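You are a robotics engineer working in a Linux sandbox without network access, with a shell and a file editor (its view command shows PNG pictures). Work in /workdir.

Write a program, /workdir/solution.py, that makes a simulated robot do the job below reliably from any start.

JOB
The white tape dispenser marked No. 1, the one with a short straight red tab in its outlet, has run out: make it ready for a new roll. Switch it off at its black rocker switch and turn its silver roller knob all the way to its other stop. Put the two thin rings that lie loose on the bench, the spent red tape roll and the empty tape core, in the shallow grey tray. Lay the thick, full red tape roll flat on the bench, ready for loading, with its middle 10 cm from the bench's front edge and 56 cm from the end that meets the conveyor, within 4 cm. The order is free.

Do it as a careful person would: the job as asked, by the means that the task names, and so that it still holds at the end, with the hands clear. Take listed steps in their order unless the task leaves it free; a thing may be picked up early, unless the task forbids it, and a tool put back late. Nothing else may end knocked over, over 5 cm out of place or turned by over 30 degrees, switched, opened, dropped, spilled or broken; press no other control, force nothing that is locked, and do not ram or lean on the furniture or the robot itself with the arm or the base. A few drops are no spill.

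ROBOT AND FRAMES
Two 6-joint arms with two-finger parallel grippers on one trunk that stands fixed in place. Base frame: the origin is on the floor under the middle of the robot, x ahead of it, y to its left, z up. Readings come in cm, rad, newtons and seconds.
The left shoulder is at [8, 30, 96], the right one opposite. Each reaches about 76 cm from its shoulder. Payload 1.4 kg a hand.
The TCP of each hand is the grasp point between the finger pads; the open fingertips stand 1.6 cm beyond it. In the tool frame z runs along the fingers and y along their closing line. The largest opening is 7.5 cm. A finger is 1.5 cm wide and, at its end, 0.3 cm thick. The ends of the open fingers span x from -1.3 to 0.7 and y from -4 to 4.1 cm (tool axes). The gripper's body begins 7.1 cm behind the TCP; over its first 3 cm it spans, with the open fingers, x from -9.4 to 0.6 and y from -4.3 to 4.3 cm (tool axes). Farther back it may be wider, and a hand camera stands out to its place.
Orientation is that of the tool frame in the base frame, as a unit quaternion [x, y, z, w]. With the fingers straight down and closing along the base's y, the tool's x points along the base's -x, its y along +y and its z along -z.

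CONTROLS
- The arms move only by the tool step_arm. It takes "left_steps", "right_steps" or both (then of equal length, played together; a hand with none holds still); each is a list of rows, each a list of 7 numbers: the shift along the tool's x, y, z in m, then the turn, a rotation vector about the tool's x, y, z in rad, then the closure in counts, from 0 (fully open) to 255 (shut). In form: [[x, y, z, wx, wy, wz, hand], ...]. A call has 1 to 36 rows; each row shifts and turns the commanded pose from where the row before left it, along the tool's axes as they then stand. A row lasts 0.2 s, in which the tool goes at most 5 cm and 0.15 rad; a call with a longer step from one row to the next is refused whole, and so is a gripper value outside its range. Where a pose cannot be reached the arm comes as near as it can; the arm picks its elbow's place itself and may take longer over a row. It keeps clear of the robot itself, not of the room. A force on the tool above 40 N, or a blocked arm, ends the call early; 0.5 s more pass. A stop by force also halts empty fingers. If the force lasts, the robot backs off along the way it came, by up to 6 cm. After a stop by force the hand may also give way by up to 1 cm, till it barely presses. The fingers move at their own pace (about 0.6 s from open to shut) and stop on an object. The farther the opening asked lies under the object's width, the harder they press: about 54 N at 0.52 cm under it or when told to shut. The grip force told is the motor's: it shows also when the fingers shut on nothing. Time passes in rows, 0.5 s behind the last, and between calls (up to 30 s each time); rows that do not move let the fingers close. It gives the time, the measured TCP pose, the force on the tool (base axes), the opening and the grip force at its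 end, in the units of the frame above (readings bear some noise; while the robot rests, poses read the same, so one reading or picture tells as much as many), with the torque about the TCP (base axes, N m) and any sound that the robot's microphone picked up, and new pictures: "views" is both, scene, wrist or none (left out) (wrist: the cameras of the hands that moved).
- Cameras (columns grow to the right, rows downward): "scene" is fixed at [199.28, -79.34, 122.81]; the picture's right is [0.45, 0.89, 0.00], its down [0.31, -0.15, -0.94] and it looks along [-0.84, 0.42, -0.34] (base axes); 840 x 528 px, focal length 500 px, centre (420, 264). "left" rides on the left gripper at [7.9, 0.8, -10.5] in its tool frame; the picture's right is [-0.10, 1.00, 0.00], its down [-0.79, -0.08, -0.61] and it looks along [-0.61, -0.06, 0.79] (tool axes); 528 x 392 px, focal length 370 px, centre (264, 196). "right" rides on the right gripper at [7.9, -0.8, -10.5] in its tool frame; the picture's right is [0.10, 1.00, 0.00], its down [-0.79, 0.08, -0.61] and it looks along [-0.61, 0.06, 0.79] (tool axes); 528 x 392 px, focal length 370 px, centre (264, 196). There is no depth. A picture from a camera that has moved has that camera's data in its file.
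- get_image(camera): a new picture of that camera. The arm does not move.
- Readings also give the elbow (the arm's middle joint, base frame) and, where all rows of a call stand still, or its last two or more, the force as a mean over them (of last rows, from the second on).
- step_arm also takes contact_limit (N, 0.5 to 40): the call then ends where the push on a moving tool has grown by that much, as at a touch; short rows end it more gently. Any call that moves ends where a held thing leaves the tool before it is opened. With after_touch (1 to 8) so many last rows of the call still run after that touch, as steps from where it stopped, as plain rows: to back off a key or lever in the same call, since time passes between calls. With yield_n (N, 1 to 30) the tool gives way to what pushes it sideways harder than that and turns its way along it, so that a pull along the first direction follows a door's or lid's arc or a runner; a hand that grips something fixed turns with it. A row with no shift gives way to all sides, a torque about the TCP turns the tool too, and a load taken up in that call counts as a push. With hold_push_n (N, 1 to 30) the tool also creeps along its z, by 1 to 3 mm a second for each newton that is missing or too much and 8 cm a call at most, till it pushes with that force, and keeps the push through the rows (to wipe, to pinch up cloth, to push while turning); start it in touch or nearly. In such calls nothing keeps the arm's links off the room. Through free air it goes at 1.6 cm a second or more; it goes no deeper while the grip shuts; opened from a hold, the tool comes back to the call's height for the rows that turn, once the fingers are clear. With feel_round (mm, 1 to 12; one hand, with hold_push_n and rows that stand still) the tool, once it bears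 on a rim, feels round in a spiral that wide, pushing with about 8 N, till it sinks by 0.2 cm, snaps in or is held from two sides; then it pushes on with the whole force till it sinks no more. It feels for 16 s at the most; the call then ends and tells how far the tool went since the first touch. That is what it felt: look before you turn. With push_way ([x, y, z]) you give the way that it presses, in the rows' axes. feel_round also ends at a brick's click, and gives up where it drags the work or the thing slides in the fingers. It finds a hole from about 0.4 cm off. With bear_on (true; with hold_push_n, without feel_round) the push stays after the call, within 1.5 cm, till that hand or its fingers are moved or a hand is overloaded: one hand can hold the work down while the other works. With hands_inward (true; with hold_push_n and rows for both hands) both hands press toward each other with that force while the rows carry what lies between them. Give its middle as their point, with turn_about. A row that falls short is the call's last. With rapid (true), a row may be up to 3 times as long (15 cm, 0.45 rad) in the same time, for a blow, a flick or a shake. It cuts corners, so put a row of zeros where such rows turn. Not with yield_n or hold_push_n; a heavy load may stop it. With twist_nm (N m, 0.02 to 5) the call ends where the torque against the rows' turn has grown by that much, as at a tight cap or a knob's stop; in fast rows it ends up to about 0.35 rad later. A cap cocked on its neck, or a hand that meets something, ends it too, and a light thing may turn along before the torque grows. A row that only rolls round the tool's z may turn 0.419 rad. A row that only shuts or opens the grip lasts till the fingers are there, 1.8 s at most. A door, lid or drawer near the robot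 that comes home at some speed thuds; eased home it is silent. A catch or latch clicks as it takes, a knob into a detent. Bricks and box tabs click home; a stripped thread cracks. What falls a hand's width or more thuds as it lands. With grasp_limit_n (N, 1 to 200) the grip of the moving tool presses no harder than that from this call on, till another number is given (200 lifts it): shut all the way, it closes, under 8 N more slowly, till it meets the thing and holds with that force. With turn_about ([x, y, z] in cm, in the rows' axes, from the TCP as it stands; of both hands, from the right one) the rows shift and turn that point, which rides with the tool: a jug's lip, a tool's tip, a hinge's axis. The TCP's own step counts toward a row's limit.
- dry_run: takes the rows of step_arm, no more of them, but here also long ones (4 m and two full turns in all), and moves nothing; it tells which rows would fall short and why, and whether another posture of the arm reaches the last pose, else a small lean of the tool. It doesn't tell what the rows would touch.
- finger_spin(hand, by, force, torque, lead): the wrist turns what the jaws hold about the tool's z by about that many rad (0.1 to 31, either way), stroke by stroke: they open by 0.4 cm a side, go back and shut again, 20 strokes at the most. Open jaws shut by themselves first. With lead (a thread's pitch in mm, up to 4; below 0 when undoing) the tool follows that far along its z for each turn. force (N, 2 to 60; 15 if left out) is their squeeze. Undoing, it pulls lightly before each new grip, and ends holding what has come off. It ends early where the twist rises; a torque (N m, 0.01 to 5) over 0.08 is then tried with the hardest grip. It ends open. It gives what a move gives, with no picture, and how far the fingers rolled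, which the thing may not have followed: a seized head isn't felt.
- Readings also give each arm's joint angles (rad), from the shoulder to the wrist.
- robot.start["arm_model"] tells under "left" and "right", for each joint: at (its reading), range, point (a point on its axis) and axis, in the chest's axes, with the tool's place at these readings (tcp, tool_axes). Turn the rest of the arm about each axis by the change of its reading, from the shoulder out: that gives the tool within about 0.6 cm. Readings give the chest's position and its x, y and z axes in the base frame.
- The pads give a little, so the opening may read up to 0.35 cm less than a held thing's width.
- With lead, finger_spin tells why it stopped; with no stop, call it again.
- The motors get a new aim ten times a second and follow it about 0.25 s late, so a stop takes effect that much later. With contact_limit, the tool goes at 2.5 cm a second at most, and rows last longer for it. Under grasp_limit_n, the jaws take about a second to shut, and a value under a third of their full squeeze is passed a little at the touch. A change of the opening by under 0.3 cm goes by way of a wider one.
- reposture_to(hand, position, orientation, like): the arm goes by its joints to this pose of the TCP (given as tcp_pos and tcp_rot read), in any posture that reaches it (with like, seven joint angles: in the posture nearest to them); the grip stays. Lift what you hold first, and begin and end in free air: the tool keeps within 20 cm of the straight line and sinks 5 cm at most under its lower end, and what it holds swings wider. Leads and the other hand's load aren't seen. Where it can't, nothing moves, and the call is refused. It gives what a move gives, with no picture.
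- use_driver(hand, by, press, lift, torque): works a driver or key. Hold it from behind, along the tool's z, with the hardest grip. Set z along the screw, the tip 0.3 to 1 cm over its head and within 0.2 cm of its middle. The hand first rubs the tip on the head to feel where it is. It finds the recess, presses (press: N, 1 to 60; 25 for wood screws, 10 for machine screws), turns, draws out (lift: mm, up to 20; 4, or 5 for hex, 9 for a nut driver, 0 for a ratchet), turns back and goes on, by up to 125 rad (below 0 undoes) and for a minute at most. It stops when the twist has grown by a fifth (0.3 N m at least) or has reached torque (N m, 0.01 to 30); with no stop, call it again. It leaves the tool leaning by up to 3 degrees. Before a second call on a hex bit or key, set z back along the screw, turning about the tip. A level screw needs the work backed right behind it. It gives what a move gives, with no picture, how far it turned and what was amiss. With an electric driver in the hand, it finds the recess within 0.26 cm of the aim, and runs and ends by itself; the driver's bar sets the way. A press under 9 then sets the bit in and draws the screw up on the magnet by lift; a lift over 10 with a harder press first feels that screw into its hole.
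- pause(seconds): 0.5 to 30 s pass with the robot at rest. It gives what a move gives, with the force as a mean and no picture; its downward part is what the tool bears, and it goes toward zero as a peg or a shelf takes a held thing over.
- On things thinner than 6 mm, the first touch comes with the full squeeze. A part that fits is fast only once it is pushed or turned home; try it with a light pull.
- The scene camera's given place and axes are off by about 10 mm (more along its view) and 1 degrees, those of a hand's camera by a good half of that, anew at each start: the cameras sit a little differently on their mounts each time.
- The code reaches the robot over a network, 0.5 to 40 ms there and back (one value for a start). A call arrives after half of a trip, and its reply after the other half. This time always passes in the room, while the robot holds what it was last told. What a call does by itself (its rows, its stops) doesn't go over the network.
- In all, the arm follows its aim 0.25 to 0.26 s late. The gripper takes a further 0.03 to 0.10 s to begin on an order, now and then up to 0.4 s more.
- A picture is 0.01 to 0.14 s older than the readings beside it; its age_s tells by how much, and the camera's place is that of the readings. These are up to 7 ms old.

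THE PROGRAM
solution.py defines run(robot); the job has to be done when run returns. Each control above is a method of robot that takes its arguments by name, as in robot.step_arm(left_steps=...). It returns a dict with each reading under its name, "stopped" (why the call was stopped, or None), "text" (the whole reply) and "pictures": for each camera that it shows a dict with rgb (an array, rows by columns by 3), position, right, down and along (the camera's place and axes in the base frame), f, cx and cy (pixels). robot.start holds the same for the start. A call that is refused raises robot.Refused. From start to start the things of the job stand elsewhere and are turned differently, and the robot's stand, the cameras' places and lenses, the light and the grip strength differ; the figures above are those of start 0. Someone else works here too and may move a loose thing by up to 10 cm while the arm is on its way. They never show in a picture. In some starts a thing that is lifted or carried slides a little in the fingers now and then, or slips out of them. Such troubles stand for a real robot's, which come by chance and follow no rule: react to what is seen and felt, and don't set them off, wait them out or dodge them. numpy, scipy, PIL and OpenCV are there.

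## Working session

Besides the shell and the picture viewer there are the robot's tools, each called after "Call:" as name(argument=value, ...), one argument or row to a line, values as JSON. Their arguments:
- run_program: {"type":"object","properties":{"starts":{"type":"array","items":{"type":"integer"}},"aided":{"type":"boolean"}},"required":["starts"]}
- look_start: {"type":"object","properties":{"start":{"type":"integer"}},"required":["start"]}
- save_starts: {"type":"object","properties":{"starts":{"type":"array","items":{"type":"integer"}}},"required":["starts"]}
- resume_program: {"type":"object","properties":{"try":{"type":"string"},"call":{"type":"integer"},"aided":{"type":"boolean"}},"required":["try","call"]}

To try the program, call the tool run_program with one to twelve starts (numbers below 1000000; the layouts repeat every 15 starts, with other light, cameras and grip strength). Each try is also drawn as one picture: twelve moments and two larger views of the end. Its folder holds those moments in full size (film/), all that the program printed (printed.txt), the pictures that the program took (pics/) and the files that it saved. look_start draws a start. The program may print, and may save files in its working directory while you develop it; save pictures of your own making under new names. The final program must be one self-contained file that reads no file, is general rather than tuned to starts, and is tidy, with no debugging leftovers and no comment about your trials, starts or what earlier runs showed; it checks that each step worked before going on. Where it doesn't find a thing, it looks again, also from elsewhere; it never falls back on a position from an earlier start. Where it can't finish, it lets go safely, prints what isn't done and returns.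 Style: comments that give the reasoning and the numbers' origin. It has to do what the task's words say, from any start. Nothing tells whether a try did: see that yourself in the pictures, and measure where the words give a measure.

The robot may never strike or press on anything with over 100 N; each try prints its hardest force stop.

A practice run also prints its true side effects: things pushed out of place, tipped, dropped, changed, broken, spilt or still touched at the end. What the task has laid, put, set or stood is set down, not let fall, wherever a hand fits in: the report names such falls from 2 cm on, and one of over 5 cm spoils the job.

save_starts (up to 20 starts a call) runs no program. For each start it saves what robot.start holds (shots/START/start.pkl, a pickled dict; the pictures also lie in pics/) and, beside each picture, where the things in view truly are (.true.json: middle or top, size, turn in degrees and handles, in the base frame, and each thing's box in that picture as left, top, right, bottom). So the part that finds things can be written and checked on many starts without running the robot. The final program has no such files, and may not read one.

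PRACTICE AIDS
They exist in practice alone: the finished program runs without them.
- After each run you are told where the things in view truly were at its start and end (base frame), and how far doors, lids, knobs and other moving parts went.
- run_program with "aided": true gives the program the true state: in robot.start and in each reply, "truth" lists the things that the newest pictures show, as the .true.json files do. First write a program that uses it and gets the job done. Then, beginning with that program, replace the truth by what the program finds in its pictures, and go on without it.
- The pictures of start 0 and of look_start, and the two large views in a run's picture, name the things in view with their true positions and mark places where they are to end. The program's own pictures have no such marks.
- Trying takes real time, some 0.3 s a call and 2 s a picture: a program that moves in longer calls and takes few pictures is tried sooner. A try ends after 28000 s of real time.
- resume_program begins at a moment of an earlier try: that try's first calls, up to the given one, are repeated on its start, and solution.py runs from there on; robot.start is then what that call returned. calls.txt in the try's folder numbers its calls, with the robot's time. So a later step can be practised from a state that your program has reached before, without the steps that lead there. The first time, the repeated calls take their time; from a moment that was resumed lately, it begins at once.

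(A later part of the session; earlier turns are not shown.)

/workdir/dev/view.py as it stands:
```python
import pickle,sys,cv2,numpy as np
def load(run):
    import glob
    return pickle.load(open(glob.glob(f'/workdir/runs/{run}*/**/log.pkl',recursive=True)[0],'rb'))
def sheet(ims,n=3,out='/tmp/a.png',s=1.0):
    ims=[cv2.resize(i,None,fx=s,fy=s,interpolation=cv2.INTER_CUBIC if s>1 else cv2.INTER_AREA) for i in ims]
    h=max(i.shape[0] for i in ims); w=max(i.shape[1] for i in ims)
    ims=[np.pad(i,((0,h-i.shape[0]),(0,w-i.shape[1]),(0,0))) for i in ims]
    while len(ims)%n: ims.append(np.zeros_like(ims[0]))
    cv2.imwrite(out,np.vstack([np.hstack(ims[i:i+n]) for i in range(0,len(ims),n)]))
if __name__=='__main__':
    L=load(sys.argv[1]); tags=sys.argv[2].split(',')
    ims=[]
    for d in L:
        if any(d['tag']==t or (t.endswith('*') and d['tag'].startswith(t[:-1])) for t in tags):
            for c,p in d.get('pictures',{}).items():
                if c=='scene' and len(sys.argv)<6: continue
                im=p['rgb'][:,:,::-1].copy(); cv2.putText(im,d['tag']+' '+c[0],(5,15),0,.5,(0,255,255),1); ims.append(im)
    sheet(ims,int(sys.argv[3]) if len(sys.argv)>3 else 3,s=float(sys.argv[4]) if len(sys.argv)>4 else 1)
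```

```bash
cd /workdir/dev; cat > a_geom.py <<'E'
import cv2
import numpy as np
from scipy import ndimage
from scipy.optimize import least_squares
from scipy.spatial.transform import Rotation

UP = np.array([0.0, 0.0, 1.0])
FINGERS_DOWN = np.diag([-1.0, 1.0, -1.0])


def turn(vector):
    return Rotation.from_rotvec(vector).as_matrix()


def turn_of(matrix):
    return Rotation.from_matrix(matrix).as_rotvec()


def about(axis, angle):
    return turn(np.multiply.outer(angle, np.asarray(axis, float)))


def unit(vector):
    return vector / np.linalg.norm(vector, axis=-1, keepdims=True)


def level(angle):
    """The level direction(s) at this angle from the base's x."""
    angle = np.asarray(angle, float)
    return np.stack([np.cos(angle), np.sin(angle), np.zeros_like(angle)], -1)


def tool_frame(heading, lean, side=0.0, roll=0.0):
    """Fingers down, then leaned away from the robot, swung to the left and rolled (rad)."""
    return (about(UP, heading) @ about([0, -1, 0], lean) @ about([1, 0, 0], side)
            @ FINGERS_DOWN @ about(UP, roll))


class Reach:
    """Closed-form posture of one arm, built from robot.start["arm_model"]."""

    def __init__(self, start, side):
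        model = start["arm_model"][side]
        points = np.array(model["point"]) + start["chest position"]
        tcp = np.array(model["tcp"]) + start["chest position"]
        axes = np.array(model["tool_axes"]).T
        self.low, self.high = np.array(model["range"]).T
        self.foot = points[0, :2]
        self.shoulder = np.linalg.norm(points[1, :2] - self.foot), points[1, 2]
        upper, fore = points[3] - points[1], points[4] - points[3]
        self.upper, self.fore = np.linalg.norm(upper), np.linalg.norm(fore)
        self.straight = model["at"][3] - np.arccos(unit(upper) @ unit(fore))
        wrist = points[6] + axes[:, 2] * ((points[5] - points[6]) @ axes[:, 2])
        self.wrist = axes.T @ (wrist - tcp)
        self.link = np.linalg.norm(wrist - points[4])

    def heading(self, point):
        return np.arctan2(point[..., 1] - self.foot[1], point[..., 0] - self.foot[0])

    def angles(self, p, R):
        """The arguments of tool_frame that the joints take for this pose."""
        heading = self.heading(p + R @ self.wrist)
        out, left = level(heading), level(heading + np.pi / 2)
        along = np.einsum("...i,...ij->...j", out, R)
        across = np.einsum("...i,...ij->...j", left, R)
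        return np.stack([heading, np.arctan2(along[..., 2], -R[..., 2, 2]),
                         np.arcsin(np.clip(across[..., 2], -1, 1)),
                         np.arctan2(across[..., 0], across[..., 1])], -1)

    def room(self, p, R):
        """How far a pose lies inside the arm's limits, in cm (0.1 rad of a joint counts as 1)."""
        _, lean, side, roll = np.moveaxis(self.angles(p, R), -1, 0)
        wrist = p + R @ self.wrist
        out = (np.linalg.norm(wrist[..., :2] - self.foot, axis=-1)
               - self.link * np.sin(lean) - self.shoulder[0])
        rise = wrist[..., 2] + self.link * np.cos(lean) - self.shoulder[1]
        span = np.hypot(out, rise)
        bend = np.arccos(np.clip((span ** 2 - self.upper ** 2 - self.fore ** 2)
                                 / (2 * self.upper * self.fore), -1, 1))
        shoulder = np.pi / 2 - np.arctan2(rise, out) - np.arctan2(
            self.fore * np.sin(bend), self.upper + self.fore * np.cos(bend))
        elbow = bend + self.straight
        pitch = np.pi - lean - shoulder - elbow
        joints = np.minimum.reduce([self.high[4] - np.abs(pitch), 1.3 - np.abs(side),
                                    self.high[6] - np.abs(roll), self.high[3] - elbow,
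                                    shoulder - self.low[1]])
        return np.minimum(self.upper + self.fore - span, 10 * joints)
E
cat > dbase.py <<'E'
import pickle
LOG=[]
def keep(tag, r, **x):
    d={k:v for k,v in r.items() if k!='arm_model'}
    d['tag']=tag; d.update(x)
    LOG.append(d)
def dump():
    pickle.dump(LOG,open('log.pkl','wb'))
rad=np.radians
class Arm:
    def __init__(self, robot, side):
        self.robot=robot; self.side=side
        self.reach=Reach(robot.start, side)
        self.take(robot.start); self.grip=0; self.loud=True
    def take(self, r):
        s=self.side; self.r=r
        self.p=np.array(r[s+'_tcp_pos'],float)
        self.R=Rotation.from_quat(r[s+'_tcp_rot']).as_matrix()
        self.w=r[s+'_width']; self.f=np.array(r[s+'_force']); self.tq=np.array(r[s+'_torque'])
    def rows(self, p, R, step=3.0, spin=0.12):
        a,b=self.reach.angles(self.p,self.R),self.reach.angles(p,R)
        n=int(max(1,np.ceil(np.linalg.norm(p-self.p)/step),np.ceil(np.linalg.norm(b-a)*1.1/spin)))
        t=np.linspace(0,1,n+1)[:,None]
        P=self.p+t*(p-self.p); Rs=tool_frame(*(a+t*(b-a)).T)
        m=self.reach.room(P,Rs).min()
        if m<0: print('  path room',m)
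        return [[*(Rs[i].T@(P[i+1]-P[i])/100).tolist(),*turn_of(Rs[i].T@Rs[i+1]).tolist(),self.grip] for i in range(n)]
    def play(self,rows,tag='',**kw):
        while rows:
            k=dict(kw)
            if len(rows)>36: k.pop('views',None)
            r=self.robot.step_arm(**{self.side+'_steps':rows[:36]},**k); rows=rows[36:]
        self.take(r); keep(tag,r,side=self.side)
        return r
    def go(self, p, R=None, tag='', step=3.0, spin=0.12, **kw):
        R=self.R if R is None else R
        p=np.array(p,float)
        r=self.play(self.rows(p,R,step,spin),tag,**kw)
        if self.loud or r['stopped']: print(tag,'cmd',np.round(p,1),'err',np.round(self.p-p,2),'rot',np.round(np.degrees(turn_of(self.R@R.T)),1),'f',self.f,'w',self.w,r['stopped'],'t',r['time_s'])
        return r
    def frame(self,p,lean,side=0,roll=0):
        return tool_frame(self.reach.heading(np.array(p,float)),rad(lean),rad(side),rad(roll))
    def look(self,tag,p,lean,side=0,roll=0):
        return self.go(p,self.frame(p,lean,side,roll),tag,views='wrist')
def truths():
    T={}
    for d in LOG:
        for t in d.get('truth',[]) or []: T[t['name']]=t
    return T
def grasp_frame(az,flip,th,sg):
    er=level(rad(az)); y=er*flip; z=-UP
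    return about(np.cross(UP,er),rad(sg))@np.stack([np.cross(y,z),y,z],-1)@about([0,-1,0],rad(th))
E
cat > e2.py <<'E'
def run(robot):
    keep('start',robot.start)
    R=Arm(robot,'right'); L=Arm(robot,'left'); R.loud=L.loud=False
    R.go([min(R.p[0],30),R.p[1],102],R.frame(R.p,18),'up')
    R.look('rA',[29,-31,105],20)
    R.look('rB',[38,-33,106],22)
    T=truths(); b=np.array(T['bench dispenser corner']['top']); corner=b+[-54,-53,0]
    knob=np.array([b[0]-52.2,b[1]-13.3,94.6]); sw=np.array([b[0]-51.8,b[1]-19.1,94.2])
    R.look('rC',sw+[-4,2,9],25)
    R.look('rS',sw+[-1,0,4.5],25)
    R.look('rK',knob+[-1,0,5],28)
    for k,dh in (('rK1',-35),('rK2',35)):
        R.go(knob+[0,0,4.5],tool_frame(R.reach.heading(knob)+rad(dh),rad(28)),k,views='wrist')
    R.look('rb',[30,-32,105],20)
    R.look('rE',corner+[-10,9,22],12)
    R.look('rF',corner+[-2,8,11],10)
    R.go(corner+[-20,12,22],R.frame(corner+[-20,12,22],12),'back')
    L.go([34,30,100],L.frame([34,30,100],12),'up')
    L.look('lA',[38,32,102],15)
    L.look('lB',[42,14,103],20)
    L.look('lC',[42,2,102],20)
    T=truths()
    for tag,n,r,g in (('lS','spent tape roll',4,(170,-1,25,15)),('lO','empty tape core',4,(175,-1,25,30))):
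        G=grasp_frame(*g); c=np.array(T[n]['centre']); p=c+level(rad(g[0]))*r+[-2,2,11]
        while L.reach.room(p,G)<1: p=p-level(L.reach.heading(p))*.5
        L.go(p,G,tag,views='wrist')
    c=np.array(T['waste tray']['centre'])
    p=c+[-12,3,13]; L.look('lT',p,30)
    c=np.array(T['tape roll']['centre']); G=grasp_frame(140,1,25,0)
    L.go(c+level(rad(140))*5+[0,0,12],G,'lR',views='wrist')
    L.go(c+level(rad(140))*5+[0,0,6],G,'lR2',views='wrist')
    L.go([36,30,100],L.frame([36,30,100],15),'end')
    if abs(b[0]-108)<1 and abs(b[1]+2)<1:
        R.go([30,-30,108],R.frame([30,-30,108],28),'h')
        L.go([36,2,92],L.frame([36,2,92],10),'h')
        for i,(ro,g) in enumerate(((0,0),(-60,150),(60,0),(100,255))):
            L.grip=g; L.go([36,2,92],L.frame([36,2,92],10,0,ro),'h')
            R.go([30,-17,100],tool_frame(0,rad(15),rad(25),rad(-90)),'hand%d'%i,views='wrist')
    dump()
E
cat a_geom.py dbase.py e2.py > ../solution.py; cd ..; python3 -c "
import pickle,solution as s,numpy as np
d=pickle.load(open('shots/0/start.pkl','rb'))
r=s.Reach(d,'left')
R=s.tool_frame(.2,.4,.3,1.); p=np.array([50,20,90.]); a=r.angles(p,R); print(a,np.abs(s.tool_frame(*a)-R).max(), r.room(p,R))
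print(s.tool_frame(0,np.radians(15),np.radians(25),np.radians(-90)))
"
```

```text
[-0.42282856  0.14643853  0.47467161  0.35139978] 3.3306690738754696e-16 4.825752623633736
[[ 1.09381655e-01 -9.65925826e-01  2.34569716e-01]
 [-9.06307787e-01  2.01240755e-16  4.22618262e-01]
 [-4.08217894e-01 -2.58819045e-01 -8.75426098e-01]]
```

Call:
run_program(
  starts=[8],
  aided=true,
)

```text
start 8: the program ran to its end; ended at 59 s after 32 calls; force stops 0; side effects: none; picture: runs/003_start8/film.png
truly, at the start (base frame, cm): first dispenser roller knob middle [55.8, -15.3, 94.6], turned to 70.0 degrees (shut -70.0, open 70.0); spent tape roll middle [58.7, 1.7, 79.0], turned -77.0 degrees; waste tray middle [72.9, 18.6, 80.5], turned 92.0 degrees; empty tape core middle [70.0, 1.0, 79.0], turned -90.0 degrees; tape roll middle [63.0, 37.0, 79.0], turned -90.0 degrees; bench dispenser corner top [108.0, -2.0, 78.0], turned -90.0 degrees; short tape strip middle [52.5, -29.9, 78.8], its own corners [[60.5, -27.9, 74.6], [60.7, -29.9, 74.6], [56.0, -30.5, 86.0], [55.8, -28.5, 86.0]], 56% lying open; second dispenser roller knob middle [57.6, -29.3, 94.6], turned to 70.0 degrees (shut -70.0, open 70.0); tape scrap middle [55.1, -44.6, 78.0], its own corners [[53.4, -44.1, 78.0], [53.9, -46.0, 78.0], [56.9, -45.1, 78.0], [56.3, -43.2, 78.0]], 100% lying open; tape scrap middle [55.2, -47.1, 77.8], its own corners [[53.8, -46.7, 77.0], [53.8, -48.7, 77.3], [57.4, -47.4, 78.0], [56.7, -45.5, 78.0]], 100% lying open; second tape dispenser middle [65.1, -29.9, 85.7], turned -82.0 degrees; first tape dispenser middle [63.3, -15.9, 85.7], turned -82.0 degrees; tape scrap middle [62.5, -49.2, 78.0], its own corners [[60.7, -48.9, 78.2], [61.3, -50.6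, 78.2], [64.4, -49.4, 78.0], [63.7, -47.7, 78.0]], 100% lying open; first dispenser mode switch middle [69.8, -19.3, 93.9], turned to -7.0 degrees (shut -7.0, open 7.0); second dispenser mode switch middle [71.6, -33.3, 93.9], turned to -7.0 degrees (shut -7.0, open 7.0); second dispenser reel hub middle [73.3, -27.8, 91.0], turned to 0.1 degrees (shut 0.0, open 360.0)
truly, at the end (base frame, cm): first dispenser roller knob middle [55.8, -15.3, 94.6], turned to 70.0 degrees (shut -70.0, open 70.0); spent tape roll middle [58.7, 1.7, 79.0], turned -77.0 degrees; waste tray middle [72.9, 18.6, 80.5], turned 92.0 degrees; empty tape core middle [70.0, 1.0, 79.0], turned -90.0 degrees; tape roll middle [63.0, 37.0, 79.0], turned -90.0 degrees; bench dispenser corner top [108.0, -2.0, 78.0], turned -90.0 degrees; second dispenser roller knob middle [57.6, -29.3, 94.6], turned to 70.0 degrees (shut -70.0, open 70.0); first tape dispenser middle [63.3, -15.9, 85.7], turned -82.0 degrees; first dispenser reel hub middle [71.5, -13.8, 91.0], turned to 0.0 degrees (shut 0.0, open 360.0); first dispenser mode switch middle [69.8, -19.3, 93.9], turned to -7.0 degrees (shut -7.0, open 7.0); second tape dispenser middle [65.1, -29.9, 85.7], turned -82.0 degrees
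truly, parts that move: first dispenser roller knob turns from -70 (shut) to 70 (open) degrees: 70 at the start, 70 to 70 on the way, 70 at the end; second dispenser roller knob turns from -70 (shut) to 70 (open) degrees: 70 at the start, 70 to 70 on the way, 70 at the end; first dispenser mode switch turns from -7 (shut) to 7 (open) degrees: -7 at the start, -7 to -7 on the way, -7 at the end; second dispenser mode switch turns from -7 (shut) to 7 (open) degrees: -7 at the start, -7 to -7 on the way, -7 at the end; second dispenser reel hub turns from 0 (shut) to 360 (open) degrees: 0.1 at the start, 0.1 to 0.1 on the way, 0.1 at the end; first dispenser power switch turns from -7 (shut) to 7 (open) degrees: 7 at the start, 7 to 7 on the way, 7 at the end; second dispenser power switch turns from -7 (shut) to 7 (open) degrees: 7 at the start, 7 to 7 on the way, 7 at the end; first dispenser feed key slides from 0 (shut) to 2 (open) mm: -0 at the start, -0 to -0 on the way, -0 at the end
  path room -0.6187174218150417
```

```bash
cd /workdir/dev; python3 view.py 003 'r*,l*,hand*' 5 0.7
```

```text
(no output)
```

View /tmp/a.png

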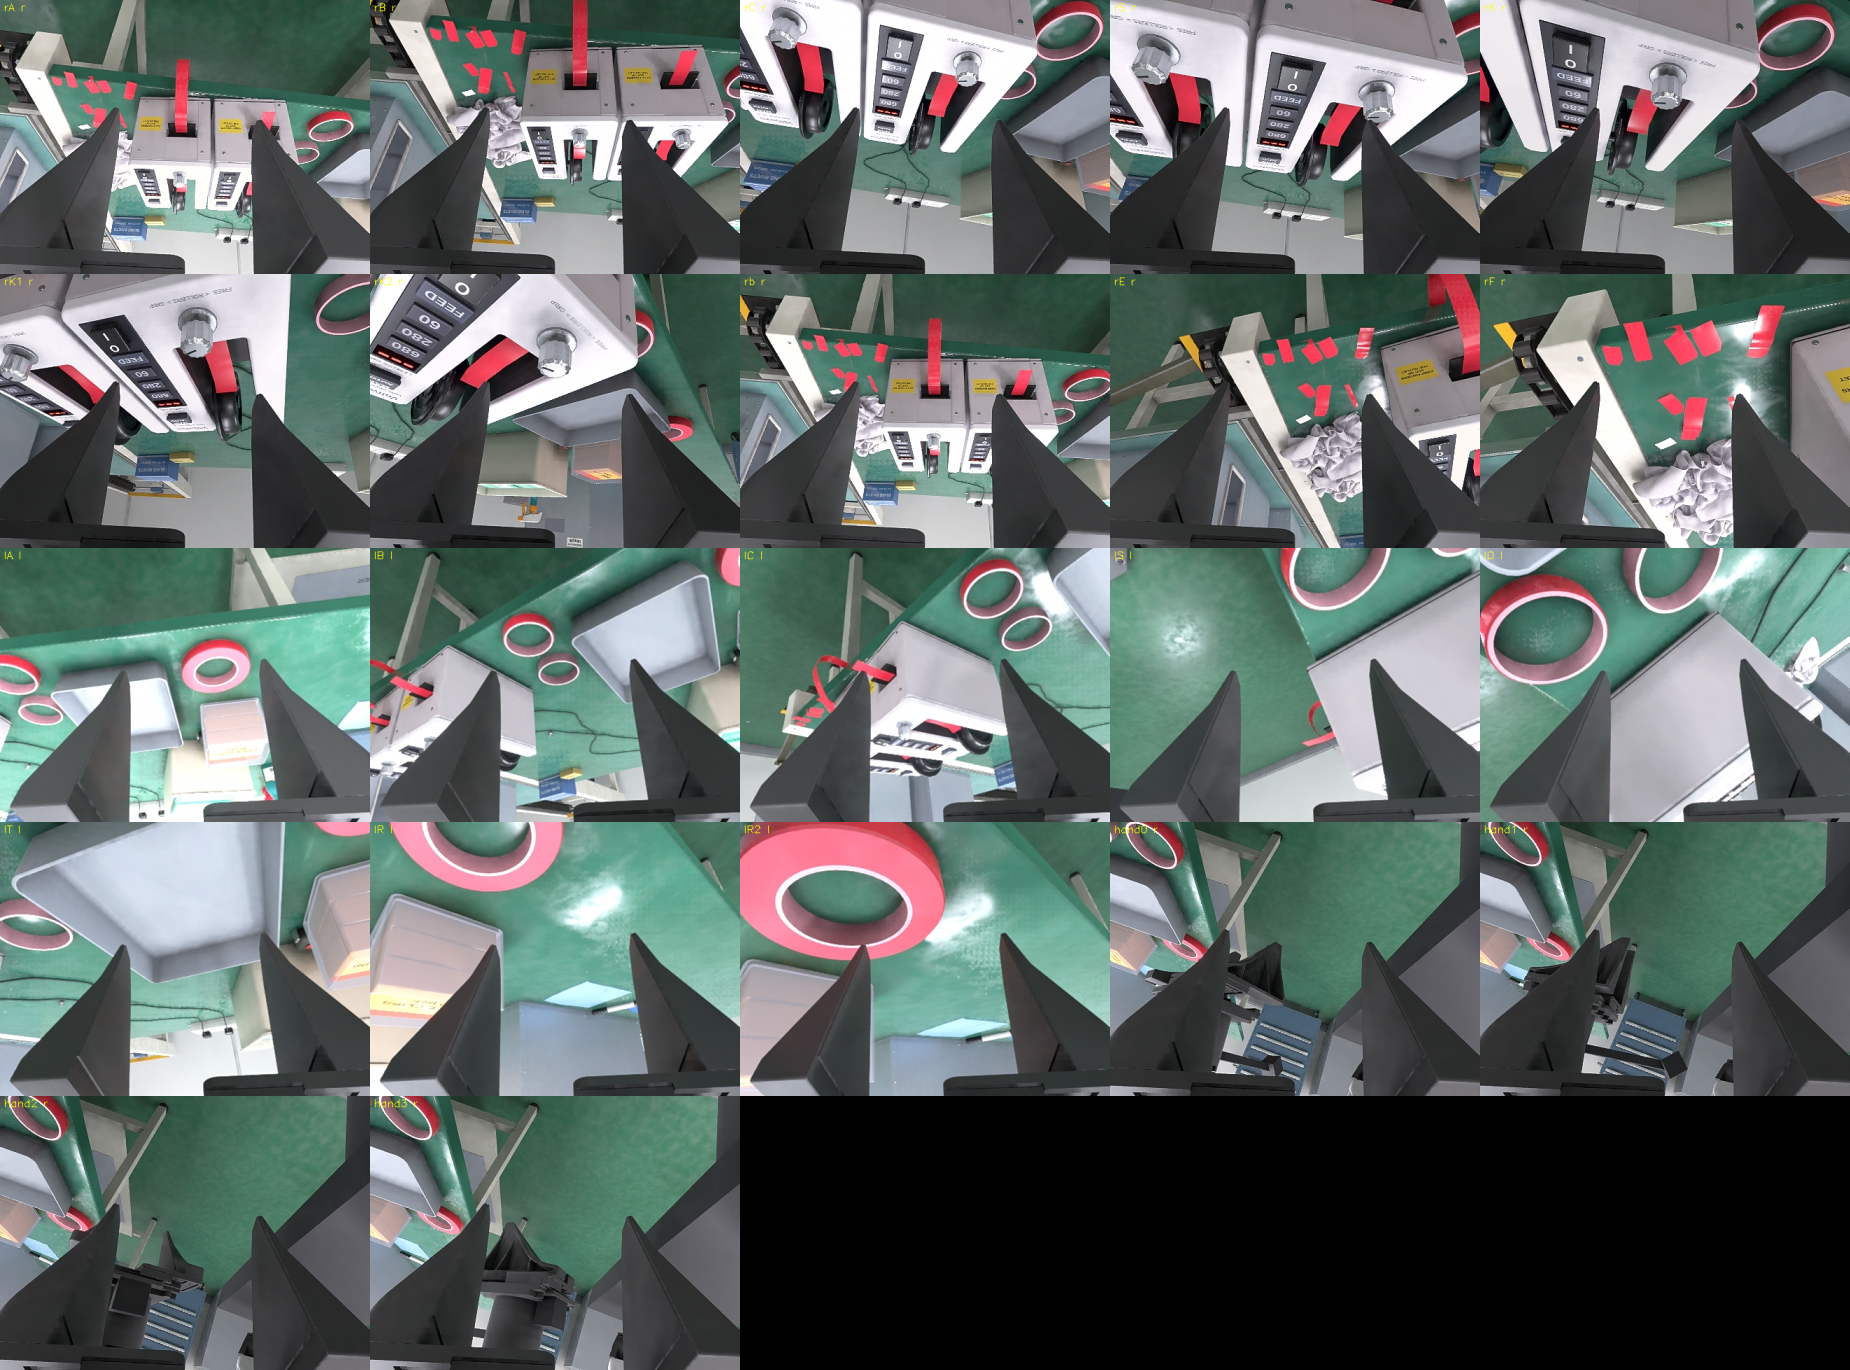

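```bash
cd /workdir/dev; python3 - <<'E'
s=open('e2.py').read()
s=s.replace("p=c+level(rad(g[0]))*r+[-2,2,11]","p=c+level(rad(g[0]))*r-G[:,2]*7+[0,0,2]")
s=s.replace("        L.go(p,G,tag,views='wrist')","        L.go(p-G[:,2]*4+[0,0,3],G,tag+'0',views='wrist')\n        L.go(p,G,tag,views='wrist')")
s=s.replace("    c=np.array(T['waste tray']['centre'])\n","    L.go(L.p+[-4,4,6],G,'x')\n    c=np.array(T['waste tray']['centre'])\n")
s=s.replace("p=c+[-12,3,13]; L.look('lT',p,30)","p=c+[-22,3,16]; L.look('lT',p,20)")
s=s.replace("*5+[0,0,12],G","*5-G[:,2]*13,G").replace("*5+[0,0,6],G","*5-G[:,2]*7,G")
s=s.replace("R.look('rB',[38,-33,106],22)","R.look('rB',[36,-28,109],28)")
s=s[:s.index("    if abs(b[0]-108)")]+"    dump()\n"
open('e2.py','w').write(s)
E
cat a_geom.py dbase.py e2.py > ../solution.py
```

```text
(no output)
```

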